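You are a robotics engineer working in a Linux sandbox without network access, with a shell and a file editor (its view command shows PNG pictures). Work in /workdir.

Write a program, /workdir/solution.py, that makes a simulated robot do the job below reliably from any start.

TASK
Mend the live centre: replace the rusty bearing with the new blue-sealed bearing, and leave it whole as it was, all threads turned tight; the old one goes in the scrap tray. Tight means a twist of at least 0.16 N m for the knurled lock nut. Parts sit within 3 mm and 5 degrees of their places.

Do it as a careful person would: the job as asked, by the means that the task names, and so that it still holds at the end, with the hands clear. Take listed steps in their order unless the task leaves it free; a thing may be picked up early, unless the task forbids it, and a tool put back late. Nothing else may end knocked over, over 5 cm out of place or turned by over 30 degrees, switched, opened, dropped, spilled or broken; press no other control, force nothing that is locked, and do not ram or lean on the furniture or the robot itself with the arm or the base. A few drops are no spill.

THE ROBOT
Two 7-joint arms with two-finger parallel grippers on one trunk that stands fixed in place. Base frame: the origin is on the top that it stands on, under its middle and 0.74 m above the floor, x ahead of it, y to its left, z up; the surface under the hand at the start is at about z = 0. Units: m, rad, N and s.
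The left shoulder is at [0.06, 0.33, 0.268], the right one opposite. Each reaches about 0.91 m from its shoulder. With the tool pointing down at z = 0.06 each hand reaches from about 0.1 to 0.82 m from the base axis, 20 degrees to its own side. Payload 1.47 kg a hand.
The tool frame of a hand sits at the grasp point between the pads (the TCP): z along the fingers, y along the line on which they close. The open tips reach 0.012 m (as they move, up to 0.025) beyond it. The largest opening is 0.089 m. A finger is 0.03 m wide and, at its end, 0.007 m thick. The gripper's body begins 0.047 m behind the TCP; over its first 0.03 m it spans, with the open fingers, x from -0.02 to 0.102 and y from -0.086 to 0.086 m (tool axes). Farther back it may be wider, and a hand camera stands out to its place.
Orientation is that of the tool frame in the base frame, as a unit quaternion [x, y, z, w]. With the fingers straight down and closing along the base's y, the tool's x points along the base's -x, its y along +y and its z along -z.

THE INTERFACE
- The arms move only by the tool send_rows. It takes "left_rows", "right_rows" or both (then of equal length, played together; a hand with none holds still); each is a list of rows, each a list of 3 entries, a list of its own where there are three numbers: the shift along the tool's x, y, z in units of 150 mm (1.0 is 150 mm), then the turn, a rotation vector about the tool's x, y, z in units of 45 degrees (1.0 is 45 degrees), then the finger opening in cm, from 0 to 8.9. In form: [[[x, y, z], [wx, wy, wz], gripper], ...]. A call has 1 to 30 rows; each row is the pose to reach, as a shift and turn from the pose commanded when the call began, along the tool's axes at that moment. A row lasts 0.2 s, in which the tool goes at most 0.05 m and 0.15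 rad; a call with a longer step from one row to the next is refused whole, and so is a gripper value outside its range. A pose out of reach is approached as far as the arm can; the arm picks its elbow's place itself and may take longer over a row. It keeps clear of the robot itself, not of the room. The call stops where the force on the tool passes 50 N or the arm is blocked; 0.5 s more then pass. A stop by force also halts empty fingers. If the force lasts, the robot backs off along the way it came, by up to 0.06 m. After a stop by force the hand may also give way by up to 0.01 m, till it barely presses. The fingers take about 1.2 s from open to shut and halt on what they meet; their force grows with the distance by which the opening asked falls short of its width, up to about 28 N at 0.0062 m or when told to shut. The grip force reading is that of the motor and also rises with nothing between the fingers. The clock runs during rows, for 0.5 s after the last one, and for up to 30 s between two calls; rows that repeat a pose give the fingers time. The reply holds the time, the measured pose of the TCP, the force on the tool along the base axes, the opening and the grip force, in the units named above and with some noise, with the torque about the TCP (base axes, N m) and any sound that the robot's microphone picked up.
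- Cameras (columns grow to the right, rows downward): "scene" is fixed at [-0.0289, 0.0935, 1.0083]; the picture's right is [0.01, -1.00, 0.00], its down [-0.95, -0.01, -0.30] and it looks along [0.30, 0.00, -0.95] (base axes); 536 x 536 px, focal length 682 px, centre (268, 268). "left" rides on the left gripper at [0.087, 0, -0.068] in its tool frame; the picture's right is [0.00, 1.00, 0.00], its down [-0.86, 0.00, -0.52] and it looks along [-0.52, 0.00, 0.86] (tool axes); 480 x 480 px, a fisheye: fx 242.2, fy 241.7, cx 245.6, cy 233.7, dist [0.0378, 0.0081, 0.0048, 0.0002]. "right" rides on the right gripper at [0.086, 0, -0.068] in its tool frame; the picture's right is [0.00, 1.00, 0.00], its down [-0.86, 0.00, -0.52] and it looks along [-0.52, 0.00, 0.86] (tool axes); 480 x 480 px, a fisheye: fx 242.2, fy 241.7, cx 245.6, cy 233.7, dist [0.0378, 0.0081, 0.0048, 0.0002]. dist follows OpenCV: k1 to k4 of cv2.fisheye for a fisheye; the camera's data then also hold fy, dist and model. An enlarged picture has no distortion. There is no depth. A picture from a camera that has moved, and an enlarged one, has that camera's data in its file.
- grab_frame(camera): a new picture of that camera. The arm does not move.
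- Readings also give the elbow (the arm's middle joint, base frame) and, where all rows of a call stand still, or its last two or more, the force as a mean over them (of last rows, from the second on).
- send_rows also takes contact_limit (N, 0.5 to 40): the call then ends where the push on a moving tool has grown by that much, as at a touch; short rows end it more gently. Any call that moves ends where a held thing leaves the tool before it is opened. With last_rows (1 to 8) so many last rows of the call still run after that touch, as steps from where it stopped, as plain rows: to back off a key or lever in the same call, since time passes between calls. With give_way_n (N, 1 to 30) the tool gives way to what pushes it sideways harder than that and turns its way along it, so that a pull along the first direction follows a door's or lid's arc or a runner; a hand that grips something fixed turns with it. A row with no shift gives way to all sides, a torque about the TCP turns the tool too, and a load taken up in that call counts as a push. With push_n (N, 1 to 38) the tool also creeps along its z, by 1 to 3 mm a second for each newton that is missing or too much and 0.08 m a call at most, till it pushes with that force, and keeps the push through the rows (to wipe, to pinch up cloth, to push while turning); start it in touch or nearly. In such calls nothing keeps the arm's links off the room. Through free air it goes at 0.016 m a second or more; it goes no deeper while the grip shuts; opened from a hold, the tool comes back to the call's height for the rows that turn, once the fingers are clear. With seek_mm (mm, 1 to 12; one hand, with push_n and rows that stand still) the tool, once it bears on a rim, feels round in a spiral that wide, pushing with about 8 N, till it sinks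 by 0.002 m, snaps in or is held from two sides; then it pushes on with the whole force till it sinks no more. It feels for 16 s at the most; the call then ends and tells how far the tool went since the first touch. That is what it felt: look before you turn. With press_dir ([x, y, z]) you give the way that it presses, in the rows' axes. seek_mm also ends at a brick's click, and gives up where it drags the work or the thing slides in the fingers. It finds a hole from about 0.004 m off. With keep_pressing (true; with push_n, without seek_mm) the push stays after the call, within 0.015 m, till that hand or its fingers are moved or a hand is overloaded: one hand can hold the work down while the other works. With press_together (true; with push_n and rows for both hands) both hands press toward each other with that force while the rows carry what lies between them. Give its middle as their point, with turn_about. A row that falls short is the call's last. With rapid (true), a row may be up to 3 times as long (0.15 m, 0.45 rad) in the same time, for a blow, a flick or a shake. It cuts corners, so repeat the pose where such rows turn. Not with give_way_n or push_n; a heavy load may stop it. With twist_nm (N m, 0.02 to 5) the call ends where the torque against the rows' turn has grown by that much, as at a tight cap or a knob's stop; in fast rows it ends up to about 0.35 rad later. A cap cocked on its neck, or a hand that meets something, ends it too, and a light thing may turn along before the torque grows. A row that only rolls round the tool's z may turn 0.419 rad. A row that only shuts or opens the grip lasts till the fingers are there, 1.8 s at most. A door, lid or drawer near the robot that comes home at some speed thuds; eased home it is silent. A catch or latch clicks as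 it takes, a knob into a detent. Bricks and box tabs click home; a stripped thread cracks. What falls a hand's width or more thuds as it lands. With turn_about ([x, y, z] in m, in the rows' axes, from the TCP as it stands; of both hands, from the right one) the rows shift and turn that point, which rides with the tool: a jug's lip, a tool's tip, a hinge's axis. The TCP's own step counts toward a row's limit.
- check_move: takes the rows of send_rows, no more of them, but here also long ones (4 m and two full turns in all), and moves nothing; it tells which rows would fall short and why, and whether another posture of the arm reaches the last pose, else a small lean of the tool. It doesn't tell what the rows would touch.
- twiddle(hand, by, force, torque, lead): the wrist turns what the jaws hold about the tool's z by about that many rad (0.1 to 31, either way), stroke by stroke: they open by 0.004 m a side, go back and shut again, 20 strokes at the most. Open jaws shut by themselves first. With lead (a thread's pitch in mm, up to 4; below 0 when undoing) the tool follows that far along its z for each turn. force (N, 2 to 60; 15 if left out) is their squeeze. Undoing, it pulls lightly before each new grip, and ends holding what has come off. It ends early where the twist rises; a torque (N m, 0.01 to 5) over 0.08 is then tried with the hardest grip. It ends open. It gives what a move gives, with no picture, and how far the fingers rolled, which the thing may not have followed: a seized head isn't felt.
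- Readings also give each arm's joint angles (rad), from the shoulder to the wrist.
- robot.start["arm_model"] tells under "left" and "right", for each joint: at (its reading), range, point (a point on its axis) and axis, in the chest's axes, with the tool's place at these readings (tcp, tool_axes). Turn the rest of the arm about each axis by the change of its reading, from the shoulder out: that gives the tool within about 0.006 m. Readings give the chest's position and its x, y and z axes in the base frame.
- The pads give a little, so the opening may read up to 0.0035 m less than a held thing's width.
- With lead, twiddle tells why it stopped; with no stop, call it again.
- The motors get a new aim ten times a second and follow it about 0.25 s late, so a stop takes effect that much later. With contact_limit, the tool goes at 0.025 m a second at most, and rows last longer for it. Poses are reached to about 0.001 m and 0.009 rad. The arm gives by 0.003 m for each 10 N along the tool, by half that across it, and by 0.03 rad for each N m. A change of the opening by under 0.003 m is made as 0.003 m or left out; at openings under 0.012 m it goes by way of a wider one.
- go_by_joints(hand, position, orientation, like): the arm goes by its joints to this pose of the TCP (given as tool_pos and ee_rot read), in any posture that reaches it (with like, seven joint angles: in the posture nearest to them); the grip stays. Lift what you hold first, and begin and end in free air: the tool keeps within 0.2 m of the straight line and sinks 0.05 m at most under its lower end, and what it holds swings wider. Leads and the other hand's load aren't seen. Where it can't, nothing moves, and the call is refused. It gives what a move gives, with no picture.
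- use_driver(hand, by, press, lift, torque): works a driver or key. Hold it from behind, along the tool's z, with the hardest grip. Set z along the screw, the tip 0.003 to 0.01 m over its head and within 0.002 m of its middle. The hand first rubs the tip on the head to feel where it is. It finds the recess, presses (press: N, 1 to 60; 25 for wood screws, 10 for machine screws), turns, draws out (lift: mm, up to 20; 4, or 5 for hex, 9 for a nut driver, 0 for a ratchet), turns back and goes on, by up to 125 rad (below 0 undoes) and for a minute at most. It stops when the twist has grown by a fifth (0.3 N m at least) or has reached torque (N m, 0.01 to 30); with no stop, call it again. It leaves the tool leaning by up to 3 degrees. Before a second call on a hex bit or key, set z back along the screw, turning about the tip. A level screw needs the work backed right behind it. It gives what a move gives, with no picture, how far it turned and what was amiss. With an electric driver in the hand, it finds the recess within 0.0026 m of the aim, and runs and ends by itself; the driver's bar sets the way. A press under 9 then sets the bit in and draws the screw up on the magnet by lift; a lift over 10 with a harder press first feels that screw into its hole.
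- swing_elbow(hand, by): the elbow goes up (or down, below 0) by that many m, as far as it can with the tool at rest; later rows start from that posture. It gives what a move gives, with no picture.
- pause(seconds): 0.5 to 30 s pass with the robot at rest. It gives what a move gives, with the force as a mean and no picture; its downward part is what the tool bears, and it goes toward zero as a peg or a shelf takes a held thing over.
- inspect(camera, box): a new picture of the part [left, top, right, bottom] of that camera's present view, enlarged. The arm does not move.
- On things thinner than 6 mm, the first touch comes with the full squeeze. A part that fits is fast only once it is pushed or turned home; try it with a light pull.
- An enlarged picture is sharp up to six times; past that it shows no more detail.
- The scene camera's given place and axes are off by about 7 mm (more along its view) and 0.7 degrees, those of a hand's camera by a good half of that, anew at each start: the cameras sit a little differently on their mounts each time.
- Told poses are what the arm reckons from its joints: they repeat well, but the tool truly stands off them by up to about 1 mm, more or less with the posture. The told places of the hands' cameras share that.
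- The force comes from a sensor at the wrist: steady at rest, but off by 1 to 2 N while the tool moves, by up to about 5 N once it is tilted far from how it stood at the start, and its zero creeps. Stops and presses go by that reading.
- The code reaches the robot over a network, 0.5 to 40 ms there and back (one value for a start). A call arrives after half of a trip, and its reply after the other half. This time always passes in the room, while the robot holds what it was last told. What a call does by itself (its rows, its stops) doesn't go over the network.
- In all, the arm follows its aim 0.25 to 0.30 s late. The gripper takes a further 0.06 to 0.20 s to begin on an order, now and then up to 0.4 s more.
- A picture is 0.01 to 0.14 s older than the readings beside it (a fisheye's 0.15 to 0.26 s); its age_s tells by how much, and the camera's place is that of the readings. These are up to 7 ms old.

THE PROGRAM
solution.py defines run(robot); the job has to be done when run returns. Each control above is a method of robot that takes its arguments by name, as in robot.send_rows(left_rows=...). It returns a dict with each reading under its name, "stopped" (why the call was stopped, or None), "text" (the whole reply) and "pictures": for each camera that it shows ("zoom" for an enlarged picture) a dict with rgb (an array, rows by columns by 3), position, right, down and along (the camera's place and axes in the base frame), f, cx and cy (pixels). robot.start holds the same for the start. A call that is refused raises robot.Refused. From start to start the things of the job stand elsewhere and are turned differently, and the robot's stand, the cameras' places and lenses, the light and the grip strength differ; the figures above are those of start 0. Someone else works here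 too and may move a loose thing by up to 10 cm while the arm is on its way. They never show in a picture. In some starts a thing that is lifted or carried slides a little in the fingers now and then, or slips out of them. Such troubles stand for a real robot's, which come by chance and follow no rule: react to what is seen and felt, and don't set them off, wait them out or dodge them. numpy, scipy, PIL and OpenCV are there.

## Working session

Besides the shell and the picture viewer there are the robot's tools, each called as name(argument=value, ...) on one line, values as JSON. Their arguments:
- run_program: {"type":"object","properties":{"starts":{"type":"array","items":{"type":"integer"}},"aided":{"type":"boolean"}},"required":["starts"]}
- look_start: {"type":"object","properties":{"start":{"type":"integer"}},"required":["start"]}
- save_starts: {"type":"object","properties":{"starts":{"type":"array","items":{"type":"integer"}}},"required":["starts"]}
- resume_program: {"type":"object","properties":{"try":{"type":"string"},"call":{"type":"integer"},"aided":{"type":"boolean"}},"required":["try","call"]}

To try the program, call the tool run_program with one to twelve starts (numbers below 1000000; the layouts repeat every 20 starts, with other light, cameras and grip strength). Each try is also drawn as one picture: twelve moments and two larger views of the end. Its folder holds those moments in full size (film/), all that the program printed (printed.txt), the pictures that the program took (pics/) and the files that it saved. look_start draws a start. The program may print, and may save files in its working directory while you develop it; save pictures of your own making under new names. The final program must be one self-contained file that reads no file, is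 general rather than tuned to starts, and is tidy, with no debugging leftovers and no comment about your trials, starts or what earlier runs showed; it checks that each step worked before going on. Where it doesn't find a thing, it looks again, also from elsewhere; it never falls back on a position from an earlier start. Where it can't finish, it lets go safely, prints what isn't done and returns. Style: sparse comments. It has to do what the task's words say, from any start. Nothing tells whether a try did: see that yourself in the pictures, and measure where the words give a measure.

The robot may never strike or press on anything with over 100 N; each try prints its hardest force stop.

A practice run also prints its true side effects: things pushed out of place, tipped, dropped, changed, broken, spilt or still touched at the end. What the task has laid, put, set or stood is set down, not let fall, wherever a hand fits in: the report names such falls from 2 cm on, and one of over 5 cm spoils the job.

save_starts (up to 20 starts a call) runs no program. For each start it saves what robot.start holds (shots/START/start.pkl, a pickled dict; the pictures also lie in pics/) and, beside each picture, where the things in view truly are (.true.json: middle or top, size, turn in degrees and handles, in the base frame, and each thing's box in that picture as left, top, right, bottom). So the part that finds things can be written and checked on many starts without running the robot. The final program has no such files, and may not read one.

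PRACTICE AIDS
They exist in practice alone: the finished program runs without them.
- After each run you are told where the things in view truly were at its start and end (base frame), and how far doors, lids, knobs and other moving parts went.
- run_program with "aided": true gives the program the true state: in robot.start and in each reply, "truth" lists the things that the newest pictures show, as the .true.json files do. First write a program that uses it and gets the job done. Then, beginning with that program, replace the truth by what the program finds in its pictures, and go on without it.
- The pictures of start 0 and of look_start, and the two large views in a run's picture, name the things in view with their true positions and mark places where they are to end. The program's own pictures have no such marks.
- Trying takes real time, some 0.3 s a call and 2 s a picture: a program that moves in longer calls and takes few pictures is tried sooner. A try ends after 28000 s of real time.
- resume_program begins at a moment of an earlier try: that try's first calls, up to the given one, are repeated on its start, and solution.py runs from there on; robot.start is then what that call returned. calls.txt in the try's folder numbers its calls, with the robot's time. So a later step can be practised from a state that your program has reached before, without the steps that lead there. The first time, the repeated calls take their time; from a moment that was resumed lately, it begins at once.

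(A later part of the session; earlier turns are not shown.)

```bash
cd /workdir; grep -n "" runs/033_start194/log.txt | grep -B7 "fingers met something" | grep -v "search\|score\|share" | cut -c1-230 | head -60; grep -n "" runs/033_start141/log.txt | grep -B7 "fingers met something" | grep -v "search\|score\|share" | cut -c1-230 | head -60; grep -n "scrap tray" runs/033_start194/log.txt | grep -v score | cut -c1-200;  grep -n "" runs/033_start194/log.txt | sed -n '30,100p' | grep -v "search\|score\|share" | cut -c1-200
```

```text
566:      #551 769.2 send1 p=[0.1193, -0.1591, 0.2201] yaw=-180 tilt=0.1 F=[0.5, 0.4, -0.1] Tz=0.010 w=0.0481  
567:      #552 770.2 go_b p=[0.1195, -0.1594, 0.2501] yaw=-180 tilt=0.1 F=[0.5, 0.3, -0.5] Tz=0.010 w=0.0481  
568:      #553 773.8 go_b p=[0.2265, -0.1612, 0.2505] yaw=-0 tilt=11.5 F=[0.4, 0.4, -0.1] Tz=0.010 w=0.0481  
569:      #554 774.9 go_b p=[0.2266, -0.161, 0.1428] yaw=-0 tilt=11.6 F=[0.6, 0.5, -0.3] Tz=0.020 w=0.0481  
570:   hover right [ 0.2269 -0.1615  0.1425] strain 0.00 q [ 0.66  -0.593  0.024  2.806  0.155  1.094  0.597]
571:      #556 776.1 send3 p=[0.2148, -0.16, 0.0789] yaw=-0 tilt=11.4 F=[3.4, 2.1, 4.1] Tz=0.090 w=0.0483  
572:      #557 777.1 send15 p=[0.2145, -0.1602, 0.0765] yaw=-0 tilt=11.5 F=[0.6, 2.4, 0.1] Tz=-0.020 w=0.0481 {'contact_limit': 5} stopped in row 3 (right hand): the force on the tool changed
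573:Trying again: the fingers met something on the way to the spacer.
--
604:>> pick_up spacer t=820 #598
605:      #599 821.4 send1 p=[0.2342, -0.2323, 0.22] yaw=-60 tilt=0.3 F=[0.2, 0.5, -0.4] Tz=0.010 w=0.0481  
606:      #600 826.8 go_b p=[0.2207, -0.163, 0.2004] yaw=-180 tilt=11.4 F=[0.5, 0.4, -0.2] Tz=0.030 w=0.0481  
607:      #601 827.8 go_b p=[0.2204, -0.1628, 0.1424] yaw=-180 tilt=11.4 F=[0.5, 0.7, -0.3] Tz=0.030 w=0.0481  
608:   hover right [ 0.2209 -0.163   0.1425] strain 0.04 q [ 0.716 -0.628 -0.026  2.829  0.129  1.096 -2.515]
609:      #603 828.9 send3 p=[0.2093, -0.1612, 0.0796] yaw=-180 tilt=11.3 F=[3.1, 3.0, 3.0] Tz=0.110 w=0.0483  
610:      #604 829.9 send15 p=[0.2088, -0.1619, 0.0779] yaw=-180 tilt=11.4 F=[0.3, 2.5, 0.0] Tz=-0.010 w=0.0481 {'contact_limit': 5} stopped in row 2 (right hand): the force on the tool changed
611:Trying again: the fingers met something on the way to the spacer.
--
638:>> fit_on spacer t=870 #642
639:>> pick_up spacer t=870 #642
640:      #643 871.3 send1 p=[0.1181, -0.1624, 0.2202] yaw=180 tilt=0.2 F=[0.3, 0.4, -0.2] Tz=0.020 w=0.0481  
641:      #644 872.7 go_b p=[0.2079, -0.1635, 0.1419] yaw=-180 tilt=0.3 F=[0.3, 0.3, -0.3] Tz=0.010 w=0.0481  
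642:   hover right [ 0.2078 -0.1635  0.1422] strain 4.88 q [ 0.846 -0.852 -0.005  2.969  0.     1.028 -2.3  ]
643:      #646 873.8 send3 p=[0.2083, -0.1624, 0.0773] yaw=-180 tilt=0.2 F=[2.0, 2.2, 1.9] Tz=0.030 w=0.0483  
644:      #647 875.0 send15 p=[0.2082, -0.163, 0.0729] yaw=-180 tilt=0.2 F=[1.2, 2.1, 0.5] Tz=0.010 w=0.0483 {'contact_limit': 5} stopped in row 3 (right hand): the force on the tool changed
645:Trying again: the fingers met something on the way to the spacer.
--
672:>> fit_on spacer t=916 #685
673:>> pick_up spacer t=916 #685
674:      #686 917.7 send1 p=[0.1161, -0.1653, 0.2204] yaw=180 tilt=0.2 F=[0.3, 0.5, -0.3] Tz=0.020 w=0.0481  
675:      #687 919.3 go_b p=[0.2096, -0.1633, 0.1423] yaw=-180 tilt=11.7 F=[0.5, 0.5, -0.1] Tz=0.030 w=0.0481  
676:   hover right [ 0.2094 -0.163   0.1425] strain 0.53 q [ 0.733 -0.663 -0.019  2.852  0.138  1.112 -2.492]
677:      #689 920.4 send3 p=[0.1975, -0.1615, 0.0794] yaw=-180 tilt=11.3 F=[1.2, 3.3, 4.2] Tz=0.050 w=0.0483  
678:      #690 921.3 send15 p=[0.1971, -0.1617, 0.0779] yaw=-180 tilt=11.4 F=[-0.1, 2.5, 1.2] Tz=-0.030 w=0.0481 {'contact_limit': 5} stopped in row 2 (right hand): the force on the tool changed
679:Trying again: the fingers met something on the way to the spacer.
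--
708:      #729 962.5 send1 p=[0.118, -0.165, 0.2201] yaw=-180 tilt=0.3 F=[0.3, 0.3, -0.3] Tz=0.020 w=0.0481  
709:      #730 963.5 go_b p=[0.1179, -0.1646, 0.2505] yaw=180 tilt=0.1 F=[0.3, 0.2, -0.4] Tz=0.010 w=0.0481  
710:      #731 967.1 go_b p=[0.2202, -0.1623, 0.2506] yaw=0 tilt=11.4 F=[0.4, 0.1, -0.2] Tz=0.010 w=0.0481  
711:      #732 968.2 go_b p=[0.2203, -0.162, 0.1423] yaw=0 tilt=11.6 F=[0.3, 0.1, -0.2] Tz=0.020 w=0.0481  
712:   hover right [ 0.2204 -0.1625  0.1425] strain 0.04 q [ 0.67  -0.623  0.023  2.826  0.159  1.1    0.602]
713:      #734 969.4 send3 p=[0.2075, -0.1624, 0.0776] yaw=0 tilt=11.4 F=[1.8, 1.1, 1.0] Tz=0.030 w=0.0481  
714:      #735 970.7 send15 p=[0.2058, -0.1612, 0.0719] yaw=0 tilt=11.4 F=[0.9, 1.8, -0.1] Tz=0.000 w=0.0481 {'contact_limit': 5} stopped in row 4 (right hand): the force on the tool changed
715:Trying again: the fingers met something on the way to the spacer.
474:>> pick_up rusty bearing t=773 #515
475:      #516 774.6 send1 p=[0.2154, 0.1805, 0.22] yaw=-120 tilt=0.2 F=[0.6, -0.4, -0.3] Tz=0.010 w=0.0596  
476:      #517 779.6 go_b p=[0.273, 0.2552, 0.1999] yaw=22 tilt=11.6 F=[0.6, -0.1, 0.0] Tz=0.010 w=0.0596  
477:      #518 780.5 go_b p=[0.2732, 0.2553, 0.1444] yaw=22 tilt=11.5 F=[0.7, -0.3, -0.1] Tz=0.010 w=0.0596  
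478:   hover right [0.2727 0.2551 0.1446] strain 0.00 q [1.155 0.731 0.023 1.215 0.131 1.34  0.742]
479:      #520 781.7 send2 p=[0.2621, 0.2503, 0.0874] yaw=22 tilt=11.5 F=[0.5, -0.4, -0.4] Tz=0.000 w=0.0596  
480:      #521 785.8 send18 p=[0.2527, 0.2475, 0.0378] yaw=22 tilt=11.3 F=[0.4, -0.6, 4.1] Tz=-0.010 w=0.0596 {'contact_limit': 5} 
481:Trying again: the fingers met something on the way to the rusty bearing.
--
522:      #564 848.9 send7 p=[0.3057, 0.2898, 0.1367] yaw=112 tilt=0.1 F=[0.8, -0.4, -0.5] Tz=0.010 w=0.0561  
523:>> pick_up rusty bearing t=849 #564
524:      #565 850.2 send1 p=[0.3057, 0.2899, 0.137] yaw=112 tilt=0.1 F=[1.1, -0.4, -0.5] Tz=0.010 w=0.0601  
525:      #566 852.7 go_b p=[0.2878, 0.2713, 0.1448] yaw=-158 tilt=11.6 F=[0.8, -0.5, -0.7] Tz=0.010 w=0.0601  
526:   hover right [0.2877 0.2708 0.1446] strain 0.00 q [ 1.206  0.565  0.059  1.546 -0.232  0.909 -2.149]
527:      #568 853.8 send2 p=[0.2993, 0.2754, 0.0875] yaw=-158 tilt=11.3 F=[0.6, -0.4, -0.6] Tz=0.000 w=0.0601  
528:      #569 857.1 send18 p=[0.3048, 0.2776, 0.0549] yaw=-158 tilt=11.3 F=[0.7, -0.2, -0.8] Tz=0.010 w=0.0601 {'contact_limit': 5} stopped in row 14 (right hand): the force on the tool change
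529:Trying again: the fingers met something on the way to the rusty bearing.
2:   spot scrap tray True est [ 0.36  -0.265  0.   ] true [0.354, -0.269, 0.014] tilt 0 z [0.0, 0.028] @0 err [6. 4. 0.]
11:   spot scrap tray True est [ 0.3462 -0.2638  0.    ] true [0.354, -0.269, 0.014] tilt 0 z [0.0, 0.028] @13 err [-7.8  5.2  0. ]
17:   spot scrap tray True est [ 0.3516 -0.2658  0.    ] true [0.354, -0.269, 0.014] tilt 0 z [0.0, 0.028] @20 err [-2.4  3.2  0. ]
418:   confirm scrap tray False est [ 0.3516 -0.2658  0.    ] true [0.39, -0.2, 0.014] tilt 0 z [0.0, 0.028] @599 err [-38.4 -65.8   0. ]
419:>> hunt scrap tray t=599 #404
426:   search scrap tray 6 views 0.55 0.7s [('0.87', ([ 0.3896, -0.2038,  0.014 ]), ([0., 0., 1.])), ('0.51', ([ 0.3536, -0.2038,  0.014 ]), ([0., 0., 1.])), ('0.49', ([ 0.4256, -0.2038,  0.014 ]), ([
427:   search scrap tray 6 views 0.18 0.2s [('0.87', ([ 0.3876, -0.2058,  0.014 ]), ([0., 0., 1.])), ('0.50', ([ 0.3516, -0.2058,  0.014 ]), ([0., 0., 1.])), ('0.49', ([ 0.4236, -0.2058,  0.014 ]), ([
438:   search scrap tray 6 views 0.08200609733428363 0.7s [('0.87', ([ 0.3881, -0.2008,  0.014 ]), ([0., 0., 1.])), ('0.58', ([ 0.3596, -0.1955,  0.014 ]), ([0., 0., 1.])), ('0.50', ([ 0.3754, -0.2293
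439:   examine scrap tray True [ 0.3876 -0.2058  0.014 ] est [ 0.3881 -0.2008  0.    ] true [0.39, -0.2, 0.014] tilt 0 z [0.0, 0.028] @629 err [-1.9 -0.8  0. ] [0. 0. 1.]
440:The hunt ends: scrap tray at [ 0.388 -0.201  0.014] tilt 0 true ([0.39, -0.2, 0.014], 0)
451:   confirm scrap tray True est [ 0.3896 -0.1975  0.    ] true [0.39, -0.2, 0.014] tilt 0 z [0.0, 0.028] @639 err [-0.4  2.5  0. ]
30:>> park cone head t=37 #24
31:      #25 39.0 go_b p=[0.1413, -0.0559, 0.2497] yaw=-158 tilt=0.0 F=[0.1, 0.0, -6.2] Tz=-0.010 w=0.0521  
32:The test lets the cone head fall at 2 of 18 [ 0.178 -0.144  0.25 ]
33:      #26 40.4 send4 p=[0.1777, -0.144, 0.25] yaw=-144 tilt=0.2 F=[0.1, 0.3, 0.0] Tz=0.000 w=0.0548  
34:      SOUND heard: thud
35:      #27 42.3 send3 p=[0.1777, -0.1439, 0.25] yaw=-144 tilt=0.1 F=[0.1, 0.3, 0.1] Tz=0.000 w=0.0000  
36:Trying again: the cone head has slipped out.
37:>> recover cone head t=42 #27
38:      #28 44.0 send1 p=[0.1777, -0.1439, 0.2499] yaw=-144 tilt=0.1 F=[0.1, 0.3, 0.1] Tz=0.010 w=0.0680  
39:      #29 45.5 send1 p=[0.1777, -0.1439, 0.2499] yaw=-144 tilt=0.1 F=[0.0, 0.3, 0.1] Tz=0.000 w=0.0243  
40:      #30 52.3 go_b p=[0.1415, -0.0556, 0.2501] yaw=-90 tilt=0.1 F=[0.2, 0.3, 0.0] Tz=0.000 w=0.0243  
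41:      #31 53.2 go_b p=[0.1415, -0.0555, 0.214] yaw=-90 tilt=0.3 F=[-0.1, 0.3, -0.1] Tz=0.000 w=0.0243  
42:   hover right [ 0.1416 -0.0558  0.2142] strain 5.84 q [ 1.213 -0.639  0.063  2.642  0.038  1.141  2.815]
43:      #33 59.5 send29 p=[0.1418, -0.0564, 0.1272] yaw=-90 tilt=0.2 F=[0.4, 0.1, 0.1] Tz=0.010 w=0.0243 {'contact_limit': 5} 
44:      #34 61.2 send6 p=[0.1411, -0.0555, 0.2142] yaw=-90 tilt=0.2 F=[0.2, 0.3, -0.3] Tz=0.000 w=0.0243  
45:   felt cone head False -6.5 mm over its seat
46:>> hunt cone head t=61 #34
47:      #35 62.1 go_b p=[0.1416, -0.0561, 0.2499] yaw=-90 tilt=0.2 F=[-0.1, 0.4, 0.0] Tz=-0.010 w=0.0243  
48:      #36 64.2 go_b p=[0.2284, -0.2314, 0.2999] yaw=-60 tilt=0.1 F=[0.1, 0.1, -0.1] Tz=0.000 w=0.0243  
49:      #39 66.3 go_b p=[0.2784, -0.1436, 0.3] yaw=0 tilt=0.4 F=[-0.3, 0.1, 0.0] Tz=-0.010 w=0.0243  
50:      #42 69.1 go_b p=[0.1281, -0.0572, 0.3001] yaw=120 tilt=0.3 F=[0.5, 0.4, -0.3] Tz=0.000 w=0.0243  
51:      #45 71.2 go_b p=[0.0779, -0.1443, 0.3001] yaw=180 tilt=0.3 F=[0.2, 0.4, -0.1] Tz=0.000 w=0.0243  
54:      #48 97.5 go_b p=[0.2807, -0.1866, 0.22] yaw=-180 tilt=0.4 F=[0.0, 0.3, -0.1] Tz=0.000 w=0.0243  
55:      #51 98.7 go_b p=[0.2804, -0.1861, 0.2502] yaw=180 tilt=0.1 F=[0.1, 0.2, -0.2] Tz=0.000 w=0.0243  
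56:      #52 102.8 go_b p=[0.3679, -0.1863, 0.2498] yaw=0 tilt=0.2 F=[0.2, 0.3, 0.0] Tz=0.010 w=0.0243  
57:      #53 103.6 go_b p=[0.3676, -0.186, 0.2197] yaw=0 tilt=0.3 F=[-0.3, 0.2, 0.0] Tz=0.000 w=0.0243  
58:      #56 105.8 go_b p=[0.3457, -0.2236, 0.22] yaw=-60 tilt=0.3 F=[0.2, 0.2, -0.1] Tz=0.000 w=0.0243  
59:      #59 108.2 go_b p=[0.3018, -0.2236, 0.2199] yaw=-120 tilt=0.2 F=[0.1, 0.2, -0.2] Tz=0.000 w=0.0243  
61:   examine cone head True [ 0.3242 -0.1861  0.026 ] est [ 0.3338 -0.1414  0.026 ] true [0.327, -0.188, 0.026] tilt 90 z [-0.011, 0.062] @108 err [-1.9  2.9  0. ] [-0.1951 -0.9808  0.    ]
62:The hunt ends: cone head at [ 0.325 -0.185  0.026] tilt 90 true ([0.327, -0.188, 0.026], 90)
63:>> put_by cone head t=108 #61
64:>> pick_up cone head t=108 #61
65:      #62 111.9 send1 p=[0.3021, -0.2236, 0.22] yaw=-120 tilt=0.2 F=[0.1, 0.3, -0.2] Tz=0.000 w=0.0697  
66:      #63 113.8 go_b p=[0.3197, -0.2135, 0.1408] yaw=-101 tilt=22.8 F=[0.2, 0.2, 0.1] Tz=0.020 w=0.0697  
67:   hover right [ 0.3196 -0.2132  0.1411] strain 0.00 q [ 0.19  -0.672  0.019  2.946  0.548  0.784  1.597]
68:      #65 120.3 send30 p=[0.3262, -0.1798, 0.0596] yaw=-101 tilt=22.7 F=[0.2, 0.1, 0.3] Tz=0.020 w=0.0697 {'contact_limit': 5} 
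69:      #66 122.5 send8 p=[0.3275, -0.1705, 0.0377] yaw=-101 tilt=22.7 F=[0.4, 0.2, 0.3] Tz=0.030 w=0.0697 {'contact_limit': 5} 
70:      #67 124.5 send2 p=[0.3286, -0.1701, 0.0385] yaw=-101 tilt=22.8 F=[1.6, -0.1, 2.9] Tz=0.040 w=0.0513  
71:      #68 126.6 send8 p=[0.3192, -0.2137, 0.1408] yaw=-101 tilt=23.0 F=[0.6, 0.2, -6.2] Tz=0.030 w=0.0513  
72:>> park cone head t=127 #68
73:The test lets the cone head fall at 4 of 4 [ 0.313 -0.26   0.073]
74:      #69 129.6 send6 p=[0.3127, -0.26, 0.0732] yaw=-104 tilt=22.4 F=[0.4, 0.4, 0.0] Tz=0.020 w=0.0548  
75:      #70 131.2 send3 p=[0.3126, -0.2599, 0.073] yaw=-104 tilt=22.4 F=[0.3, 0.6, 0.2] Tz=0.010 w=0.0513  
76:      REFUSED go_by_joints it found no way there; nothing moved
77:      #71 132.7 send5 p=[0.3116, -0.2622, 0.0723] yaw=-66 tilt=26.1 F=[0.2, 1.1, 13.9] Tz=0.000 w=0.0508  
78:      #72 134.2 send5 p=[0.3089, -0.2633, 0.0668] yaw=-27 tilt=31.7 F=[4.8, -1.9, 24.1] Tz=0.010 w=0.0508  
79:      #73 135.7 send5 p=[0.3, -0.2606, 0.0613] yaw=9 tilt=39.0 F=[1.1, -1.5, 35.2] Tz=0.090 w=0.0513  
80:      #74 137.2 send5 p=[0.2978, -0.2603, 0.0626] yaw=36 tilt=47.8 F=[-4.2, -8.5, 39.2] Tz=0.020 w=0.0513  
81:      #75 138.8 send5 p=[0.302, -0.2535, 0.0545] yaw=59 tilt=57.5 F=[0.4, -0.4, 0.0] Tz=0.180 w=0.0508  
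82:      #76 140.3 send5 p=[0.3127, -0.2594, 0.0725] yaw=114 tilt=67.1 F=[1.0, 0.4, -3.2] Tz=0.170 w=0.0508  
83:   hover right [ 0.3126 -0.2595  0.0731] strain 1.58 q [ 0.155  0.37  -0.522  2.452  0.843  1.548 -2.997]
84:   PEEK  cone head true-expected (tool axes, mm) [ 1.1  0.9 -3.9] tilt 0 z [0.045, 0.134] @140
85:      #79 142.5 send3 p=[0.2834, -0.1856, 0.0396] yaw=114 tilt=67.0 F=[1.1, 0.2, -0.5] Tz=0.160 w=0.0508  
86:      #80 145.2 send11 p=[0.2728, -0.1602, 0.0288] yaw=113 tilt=67.0 F=[1.8, 0.7, -0.1] Tz=0.230 w=0.0508 {'contact_limit': 4} 
87:      #81 147.3 send2 p=[0.2729, -0.1601, 0.0294] yaw=114 tilt=66.9 F=[1.4, 0.4, 5.5] Tz=0.220 w=0.0659  
88:      #82 149.6 send9 p=[0.3187, -0.2749, 0.0804] yaw=113 tilt=66.9 F=[1.3, 0.4, 0.0] Tz=0.200 w=0.0656  
89:>> put_by lock nut t=150 #82
90:>> unscrew  t=150 #82
91:      #83 150.7 send1 p=[0.3187, -0.2748, 0.0804] yaw=113 tilt=66.9 F=[1.4, 0.3, -0.1] Tz=0.200 w=0.0435  
92:      #84 152.1 go_b p=[0.3184, -0.2746, 0.3294] yaw=113 tilt=66.8 F=[1.6, 0.2, 0.0] Tz=0.220 w=0.0435  
93:      #85 158.7 go_b p=[0.1421, -0.0557, 0.3294] yaw=-90 tilt=0.1 F=[0.5, 0.1, -0.2] Tz=0.000 w=0.0435  
94:      #86 160.1 go_b p=[0.1413, -0.0554, 0.1394] yaw=-90 tilt=0.2 F=[0.7, 0.4, -0.1] Tz=0.010 w=0.0435  
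95:   hover right [ 0.1416 -0.0558  0.1395] strain 8.21 q [ 1.22  -0.524  0.065  2.794  0.045  0.871  2.815]
96:      #88 163.0 send12 p=[0.1415, -0.0561, 0.1044] yaw=-90 tilt=0.2 F=[0.3, 0.4, 0.3] Tz=0.010 w=0.0435 {'contact_limit': 5} 
97:      #89 164.6 send2 p=[0.1408, -0.0562, 0.1041] yaw=-90 tilt=0.2 F=[-2.6, 0.4, 1.0] Tz=0.000 w=0.0289  
98:      #90 169.9 send24 p=[0.1405, -0.0557, 0.1049] yaw=53 tilt=0.2 F=[-2.6, 4.3, -7.6] Tz=-0.030 w=0.0289  
99:      #91 172.8 send8 p=[0.1408, -0.0562, 0.1052] yaw=-90 tilt=0.1 F=[0.3, 0.2, -0.1] Tz=0.010 w=0.0413  
100:      #92 174.1 send1 p=[0.1407, -0.0563, 0.1051] yaw=-90 tilt=0.1 F=[-0.3, 0.2, -0.2] Tz=0.000 w=0.0297  
```

```bash
cd /workdir; grep -n "" runs/033_start144/log.txt | grep -B22 -A3 "cone head has slipped" | grep -v "search\|score\|share" | cut -c1-200; grep -m1 "hover" runs/033_start144/log.txt; grep -n "" runs/033_start132/log.txt | grep -B14 -A3 -m1 "cone head has slipped" | grep -v "search\|score\|share" | cut -c1-200; ls runs/033_start144/state* | tail -15 | tr '\n' ' '; grep -n "cone" runs/033_start194/log.txt | grep -v "search\|score" | cut -c1-170
```

```text
694:   felt lock nut True 0.6 mm over its seat
695:>> fit_on cone head t=929 #648
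696:>> pick_up cone head t=929 #648
697:      #649 930.3 send1 p=[0.2598, 0.1599, 0.15] yaw=135 tilt=0.1 F=[-1.2, -0.6, 0.6] Tz=0.000 w=0.0700  
698:      #650 933.5 go_b p=[0.1113, 0.0984, 0.1621] yaw=45 tilt=0.1 F=[-1.5, -0.7, 0.7] Tz=0.000 w=0.0700  
699:   hover right [0.1117 0.099  0.162 ] strain 0.00 q [ 1.292 -0.044  0.159  2.292  0.007  0.892  0.665]
703:   confirm cone head True est [0.1119 0.0996 0.    ] true [0.112, 0.1, 0.044] tilt 0 z [0.0, 0.089] @934 err [-0.1 -0.4  0.5]
704:      #654 935.0 send1 p=[0.1115, 0.0996, 0.1617] yaw=45 tilt=0.1 F=[-1.3, -0.9, 0.7] Tz=0.000 w=0.0700  
705:   hover right [0.1119 0.0996 0.162 ] strain 0.00 q [ 1.292 -0.04   0.159  2.288  0.007  0.892  0.663]
706:      #656 941.5 send30 p=[0.1117, 0.0993, 0.0735] yaw=45 tilt=0.1 F=[-1.0, -0.6, 0.6] Tz=0.000 w=0.0700 {'contact_limit': 5} 
707:      #657 943.6 send8 p=[0.1118, 0.0999, 0.05] yaw=45 tilt=0.1 F=[-1.1, -0.7, 0.1] Tz=0.000 w=0.0700 {'contact_limit': 5} 
708:      #658 945.7 send2 p=[0.112, 0.0999, 0.05] yaw=45 tilt=0.1 F=[-1.2, -1.1, 1.0] Tz=0.000 w=0.0520  
709:>> centre cone head t=946 #658
710:      #659 947.6 send5 p=[0.1114, 0.0999, 0.05] yaw=135 tilt=0.3 F=[-1.4, -0.8, 0.3] Tz=0.000 w=0.0635  
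711:      #660 949.1 send2 p=[0.1117, 0.0998, 0.0501] yaw=135 tilt=0.2 F=[-0.9, -0.4, 0.3] Tz=-0.030 w=0.0520  
712:      #661 951.2 send8 p=[0.1114, 0.0991, 0.162] yaw=135 tilt=0.3 F=[-0.9, -1.0, -5.6] Tz=-0.010 w=0.0520  
713:      REFUSED go_by_joints it found no way there; nothing moved
714:      #662 952.4 send1 p=[0.1321, 0.114, 0.1643] yaw=135 tilt=0.4 F=[-1.3, -0.9, 0.5] Tz=0.000 w=0.0187  stopped in row 1 (right hand): the held thing left the tool;
715:      SOUND heard: thud
716:Trying again: the cone head has slipped out.
717:>> recover cone head t=952 #662
718:      #663 954.1 send1 p=[0.1319, 0.1142, 0.1643] yaw=135 tilt=0.4 F=[-1.5, -0.8, 0.7] Tz=-0.010 w=0.0677  
719:      #664 955.5 send4 p=[0.1323, 0.1135, 0.2142] yaw=135 tilt=0.5 F=[-1.5, -0.8, 0.1] Tz=-0.010 w=0.0677  
   hover left [0.3555 0.5999 0.48  ] strain 0.00 q [-0.714 -0.136 -0.024  1.45  -0.002  1.826 -1.915]
601:   confirm cone head True est [0.3057 0.1421 0.    ] true [0.307, 0.141, 0.044] tilt 0 z [0.0, 0.089] @826 err [-1.3  1.1  0.5]
602:      #568 827.3 send1 p=[0.3054, 0.1425, 0.1626] yaw=135 tilt=0.1 F=[0.3, 0.3, -0.1] Tz=0.000 w=0.0700  
603:   hover right [0.3057 0.1421 0.162 ] strain 0.00 q [ 1.031  0.271  0.066  1.892 -0.024  0.979 -1.248]
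604:      #570 833.8 send30 p=[0.3062, 0.1421, 0.0735] yaw=135 tilt=0.1 F=[0.4, 0.5, -0.2] Tz=0.000 w=0.0700 {'contact_limit': 5} 
605:      #571 836.0 send8 p=[0.3064, 0.1422, 0.0494] yaw=135 tilt=0.1 F=[0.2, 0.3, 0.1] Tz=0.010 w=0.0700 {'contact_limit': 5} 
606:      #572 838.0 send2 p=[0.3062, 0.1421, 0.0499] yaw=135 tilt=0.1 F=[-0.4, -0.2, 1.4] Tz=0.030 w=0.0520  
607:>> centre cone head t=838 #572
608:      #573 840.1 send5 p=[0.3062, 0.1423, 0.0496] yaw=-135 tilt=0.2 F=[0.3, 0.4, 0.0] Tz=0.000 w=0.0635  
609:      #574 841.6 send2 p=[0.3061, 0.1427, 0.0503] yaw=-135 tilt=0.2 F=[0.8, 0.1, 0.0] Tz=-0.030 w=0.0520  
610:      #575 844.3 send8 p=[0.3053, 0.1425, 0.1624] yaw=-135 tilt=0.1 F=[0.2, 0.3, 0.0] Tz=-0.010 w=0.0416  stopped in row 8 (right hand): the held thing left the tool;
611:      SOUND heard: thud
612:Trying again: the cone head has slipped out.
613:>> recover cone head t=844 #575
614:      #576 845.9 send1 p=[0.3053, 0.1427, 0.1625] yaw=-135 tilt=0.3 F=[0.2, 0.5, -0.1] Tz=0.000 w=0.0677  
615:      #577 847.2 send4 p=[0.3046, 0.1423, 0.2145] yaw=-135 tilt=0.3 F=[0.2, 0.4, -0.2] Tz=-0.010 w=0.0677  
runs/033_start144/state_563.pkl runs/033_start144/state_648.pkl runs/033_start144/state_661.pkl runs/033_start144/state_693.pkl runs/033_start144/state_710.pkl runs/033_start144/state_727.pkl runs/033_start144/state_744.pkl runs/033_start144/state_761.pkl runs/033_start144/state_778.pkl runs/033_start144/state_795.pkl runs/033_start144/state_812.pkl runs/033_start144/state_829.pkl runs/033_start144/state_846.pkl runs/033_start144/state_863.pkl runs/033_start144/state_92.pkl 20:>> put_by cone head t=20 #16
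21:>> pull_off cone head t=20 #16
30:>> park cone head t=37 #24
32:The test lets the cone head fall at 2 of 18 [ 0.178 -0.144  0.25 ]
36:Trying again: the cone head has slipped out.
37:>> recover cone head t=42 #27
45:   felt cone head False -6.5 mm over its seat
46:>> hunt cone head t=61 #34
61:   examine cone head True [ 0.3242 -0.1861  0.026 ] est [ 0.3338 -0.1414  0.026 ] true [0.327, -0.188, 0.026] tilt 90 z [-0.011, 0.062] @108 err [-1.9  2.9  0. ] [-0.1
62:The hunt ends: cone head at [ 0.325 -0.185  0.026] tilt 90 true ([0.327, -0.188, 0.026], 90)
63:>> put_by cone head t=108 #61
64:>> pick_up cone head t=108 #61
72:>> park cone head t=127 #68
73:The test lets the cone head fall at 4 of 4 [ 0.313 -0.26   0.073]
84:   PEEK  cone head true-expected (tool axes, mm) [ 1.1  0.9 -3.9] tilt 0 z [0.045, 0.134] @140
1031:>> fit_on cone head t=1391 #1042
1032:>> pick_up cone head t=1391 #1042
1040:   confirm cone head False est [ 0.2685 -0.1532  0.    ] true [0.18, -0.219, 0.044] tilt 0 z [0.0, 0.089] @1398 err [88.5 65.8  0.5]
1041:>> hunt cone head t=1398 #1049
1056:   examine cone head True [ 0.1825 -0.2192  0.0445] est [ 0.1805 -0.2182  0.    ] true [0.18, -0.219, 0.044] tilt 0 z [0.0, 0.089] @1450 err [0.5 0.8 0.5] [0. 0. 1.]
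1057:The hunt ends: cone head at [ 0.181 -0.218  0.044] tilt 0 true ([0.18, -0.219, 0.044], 0)
1064:>> put_by cone head t=1467 #1084
1065:>> park cone head t=1467 #1084
1068:   PEEK  cone head true-expected (tool axes, mm) [-1.1 -0.2  0.2] tilt 0 z [0.103, 0.192] @1470
1073:>> pick_up cone head t=1478 #1091
1080:   confirm cone head True est [ 0.3485 -0.326   0.    ] true [0.348, -0.326, 0.044] tilt 0 z [0.0, 0.089] @1480 err [0.5 0.  0.5]
1086:>> centre cone head t=1492 #1101
1094:   PEEK  cone head true-expected (tool axes, mm) [-0.5 -0.4  1.3] tilt 0 z [0.112, 0.201] @1502
1105:   felt cone head True 0.2 mm over its seat
```

View /workdir/runs/033_start144/film.png

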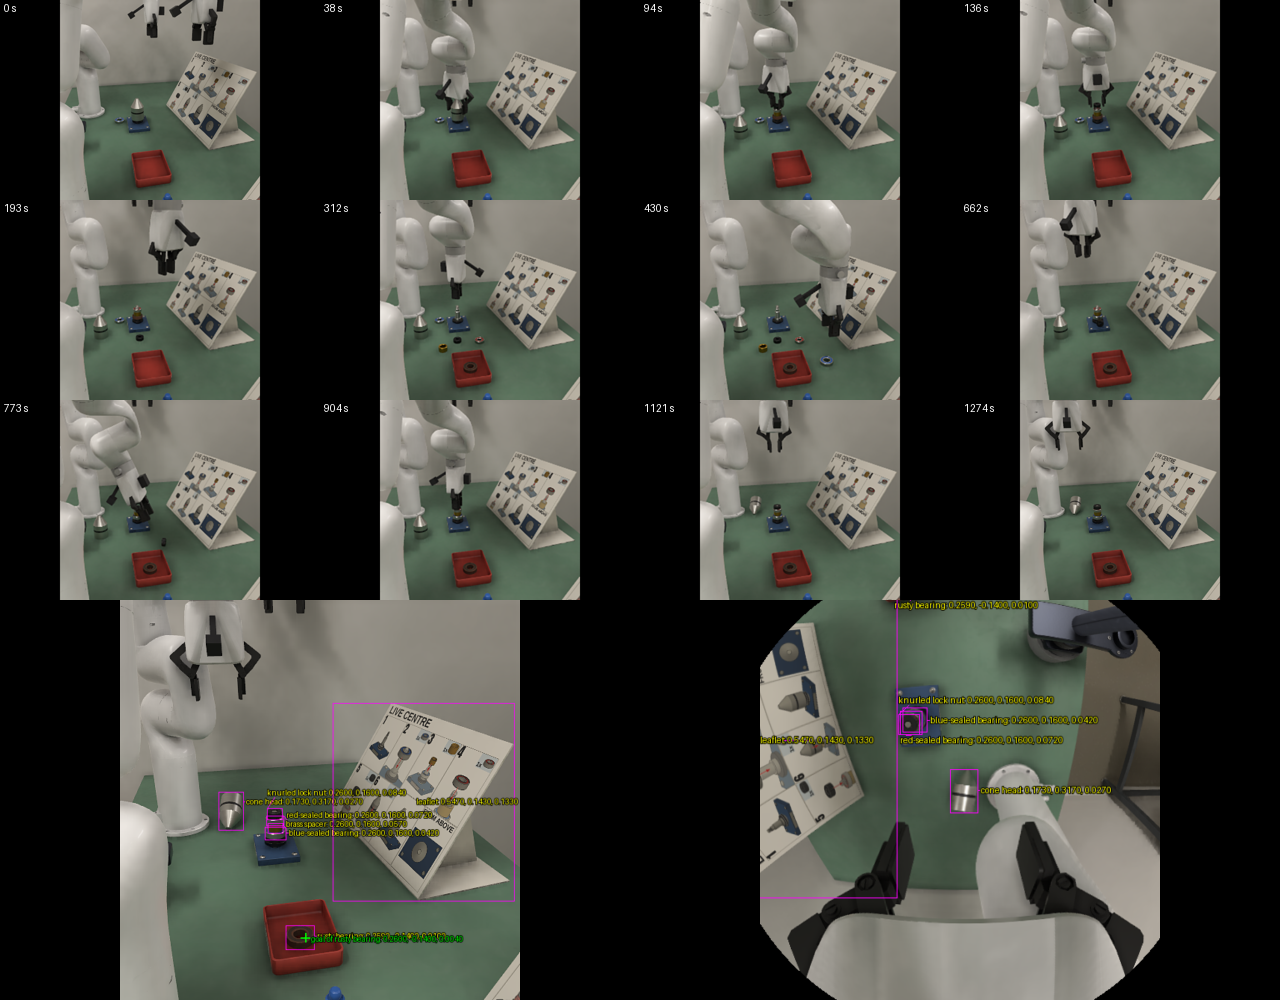

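```bash
cd /workdir; cat dev/p1.py; cat dev/build.sh dev/seed.sh dev/ed.py
```

```text
"""Mend the live centre: strip the spindle, swap the rusty bearing for the blue one and build it up again."""
import time
from contextlib import suppress
from dataclasses import dataclass, replace

import cv2
import numpy as np
from scipy.ndimage import distance_transform_edt, map_coordinates, maximum_filter
from scipy.optimize import least_squares
from scipy.spatial.transform import Rotation

UP = np.array([0.0, 0.0, 1.0])
DOWN = np.diag([-1.0, 1.0, -1.0])


def unit(v):
    return v / (np.linalg.norm(v, axis=-1, keepdims=True) + 1e-12)


def dot(a, b):
    return (a * b).sum(-1)


def turn(vector):
    return Rotation.from_rotvec(np.reshape(vector, (-1, 3))).as_matrix().reshape(*np.shape(vector), 3)


def rz(angle):
    return turn(np.multiply.outer(angle, UP))


def ry(angle):
    return turn(np.multiply.outer(angle, [0.0, 1.0, 0.0]))


def ring(radius, z=0.0, count=12, span=np.pi):
    angles = (np.arange(count) + 0.5) / count * 2 * span - span
    return np.stack([radius * np.cos(angles), radius * np.sin(angles), np.full(count, z)], 1)


def lattice(*axes):
    return np.stack(np.meshgrid(*axes, indexing='ij'), -1)


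# ---------------------------------------------------------------- seeing

# A colour is a measure of red, blue, lightness and local contrast, taken against the green bench, and the span over
# which it sets in.
COLOURS = {
    'bench': (lambda r, b, v, c: -np.hypot(r, b) + np.minimum(v + 1.5, 0), -0.15, -0.09),
    'open': (lambda r, b, v, c: cv2.erode(-np.hypot(r, b) + np.minimum(v + 1.5, 0), np.ones((5, 5))), -0.16, -0.12),
    'blue': (lambda r, b, v, c: b - r, 0.1, 0.28),
    'not-blue': (lambda r, b, v, c: r - b, -0.4, -0.2),
    'red': (lambda r, b, v, c: r + np.minimum(b, 0), 0.35, 0.55),
    'not-red': (lambda r, b, v, c: -r, -0.65, -0.45),
    'brass': (lambda r, b, v, c: -b, 0.2, 0.45),
    'glare': (lambda r, b, v, c: v, 0.35, 0.5),
    'rust': (lambda r, b, v, c: -np.hypot(r - 0.44, b), -0.24, -0.15),
    'grey': (lambda r, b, v, c: r + b, 0.08, 0.22),
    'steel': (lambda r, b, v, c: -np.hypot(r - 0.22, b - 0.14) + np.minimum(v + 0.6, 0), -0.2, -0.13),
    'dark': (lambda r, b, v, c: -v, 0.5, 0.85),
    'black': (lambda r, b, v, c: -v - 4 * np.maximum(np.maximum(abs(r - b), r) - 0.28, 0), 0.5, 0.8),
    'line': (lambda r, b, v, c: -c, 0.04, 0.16),
}


class View:
    """A picture, with its camera's place corrected by a shift and a turn in the axes of the tool that carries it."""

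    def __init__(self, picture, tool=(np.full(3, 9.0), np.eye(3)), mount=np.zeros(6), bench=None):
        logs = np.log(cv2.GaussianBlur(picture['rgb'].astype(np.float32), (0, 0), 0.7) + 8)
        tint = np.dstack([logs[..., 0] - logs[..., 1], logs[..., 2] - logs[..., 1], logs[..., 1]])
        if bench is None:
            green = (tint[..., 0] < -0.08) & (tint[..., 0] + tint[..., 1] < -0.2) & (tint[..., 1] < -0.03)
            green &= tint[..., 2] > 3.5
            bench = np.median(tint[green], 0) if green.sum() > 300 else np.array([-0.17, -0.17, 4.9])
        self.picture, self.tool, self.bench = picture, tool, bench
        self.tint = [*np.moveaxis(tint - bench, -1, 0), tint[..., 2] - cv2.GaussianBlur(tint[..., 2], (0, 0), 4)]
        self.layers = {}
        self.remount(mount)

    def remount(self, mount):
        told = np.array([self.picture[k] for k in ('right', 'down', 'along')]).T
        self.eye = np.array(self.picture['position']) + self.tool[1] @ mount[:3]
        self.axes = turn(self.tool[1] @ mount[3:]) @ told

    def project(self, points):
        x, y, z = np.moveaxis((points - self.eye) @ self.axes, -1, 0)
        lens = self.picture
        if lens.get('model') == 'fisheye':
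            off = np.hypot(x, y) + 1e-12
            angle = np.minimum(np.arctan2(off, z), 1.6)
            scale = angle * np.polyval([*lens['dist'][::-1], 1], angle ** 2) / off
        else:
            scale = 1 / np.maximum(z, 1e-4)
        return np.stack([lens['cx'] + lens['f'] * scale * x, lens['cy'] + lens.get('fy', lens['f']) * scale * y], -1)

    def behind_hand(self, points):
        eye, local = (self.eye - self.tool[0]) @ self.tool[1], (points - self.tool[0]) @ self.tool[1]
        crossing = eye + (local - eye) * (eye[0] - 0.015) / (eye[0] - local[..., :1] + 1e-9)
        return (local[..., 0] < 0.015) & (abs(crossing[..., 1]) < 0.08) & (abs(crossing[..., 2] + 0.04) < 0.066)

    def measure(self, colour, points):
        if colour not in self.layers:
            self.layers[colour] = COLOURS[colour][0](*self.tint)
        column, row = np.moveaxis(self.project(points) - 0.5, -1, 0)
        return map_coordinates(self.layers[colour], [row, column], order=1, cval=np.nan)

    def shows(self, colours, points):
        """How surely, from 0 to 1, the points appear in one of the colours."""
        sure = 0.0
        for colour in colours.split():
            _, low, high = COLOURS[colour]
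            sure = np.fmax(sure, (self.measure(colour, points) - low) / (high - low))
        return np.minimum(sure, 1)


def scan(view, thing, bases, frames):
    """For each pose, how well the thing's probe points and the ground round it show their colours."""
    bases, frames = thing.facing(bases, frames, view.eye)
    score = 1.0 * ~view.behind_hand(bases + thing.height * frames[:, :, 2])
    toppled = frames[:, 2, 2] < -0.25
    for probes, poses in ((thing.probes, ~toppled), (thing.toppled or thing.probes, toppled)):
        for colour, points in probes:
            keep = poses & (score > 0.15)
            score[keep] *= view.shows(colour, bases[keep, None] + points @ frames[keep].transpose(0, 2, 1)).mean(1)
    keep = score > 0.15
    score[keep] *= view.shows(thing.ground, thing.outskirts(bases[keep], frames[keep], view)).mean(1)
    return score * keep


def fit(model, start, spread, reaches):
    """Moves a model's edges onto those in its views. Returns its parameters and the share of edges that match."""
    x, share = np.array(start, float), 0.0
    for reach in reaches:
        steps = np.linspace(-reach, reach, 41)
        marks = []
        for view, points, outward, along, colour, seen in model(x):
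            across = unit(np.cross(unit(points - view.eye), along))
            across *= np.sign(dot(across, outward))[:, None]
            values = view.measure(colour, points[:, None] + steps[:, None] * across[:, None])
            falls = np.nan_to_num(values[:, :-4] - values[:, 4:])
            pick = np.argmax(falls * np.exp(-0.5 * (steps[2:-2] / reach) ** 2), 1)
            strength = falls[np.arange(len(pick)), pick] / (COLOURS[colour][2] - COLOURS[colour][1])
            rays = unit(points + steps[2:-2][pick, None] * across - view.eye) @ view.axes
            marks.append((rays, seen * np.clip(4 * strength - 0.2, 0, 1), seen & np.isfinite(values[:, 20])))

        def misses(x):
            return np.concatenate([dot(points - view.eye, unit(np.cross(rays @ view.axes.T, along)))
                                   for (view, points, _, along, _, _), (rays, _, _) in zip(model(x), marks)])

        weights = np.concatenate([mark[1] for mark in marks])
        scale = reach / 6
        x = least_squares(lambda x: np.concatenate([misses(x) * weights / scale, (x - start) / spread]), x,
                          loss='cauchy', x_scale=spread, max_nfev=12).x
        share = (weights * (abs(misses(x)) < reach / 2)).sum() / max(sum(mark[2].sum() for mark in marks), 1)
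    return x, share
#!/bin/bash
cd /workdir
cat dev/p1.py dev/p2.py dev/p3.py dev/p4.py > dev/clean.py
if [ "$1" = clean ]; then cp dev/clean.py solution.py; else cat dev/clean.py dev/dbg.py $@ > solution.py; fi
python3 -c "import solution" && wc -l solution.py
#!/bin/bash
cd /workdir; echo "$1" > dev/x0.py; dev/build.sh dev/x0.py ${2:-dev/x1.py}
def edit(f, pairs):
    s=open(f).read()
    for a,b in pairs:
        assert s.count(a)==1,(f,a,s.count(a))
        s=s.replace(a,b)
    open(f,'w').write(s)
```

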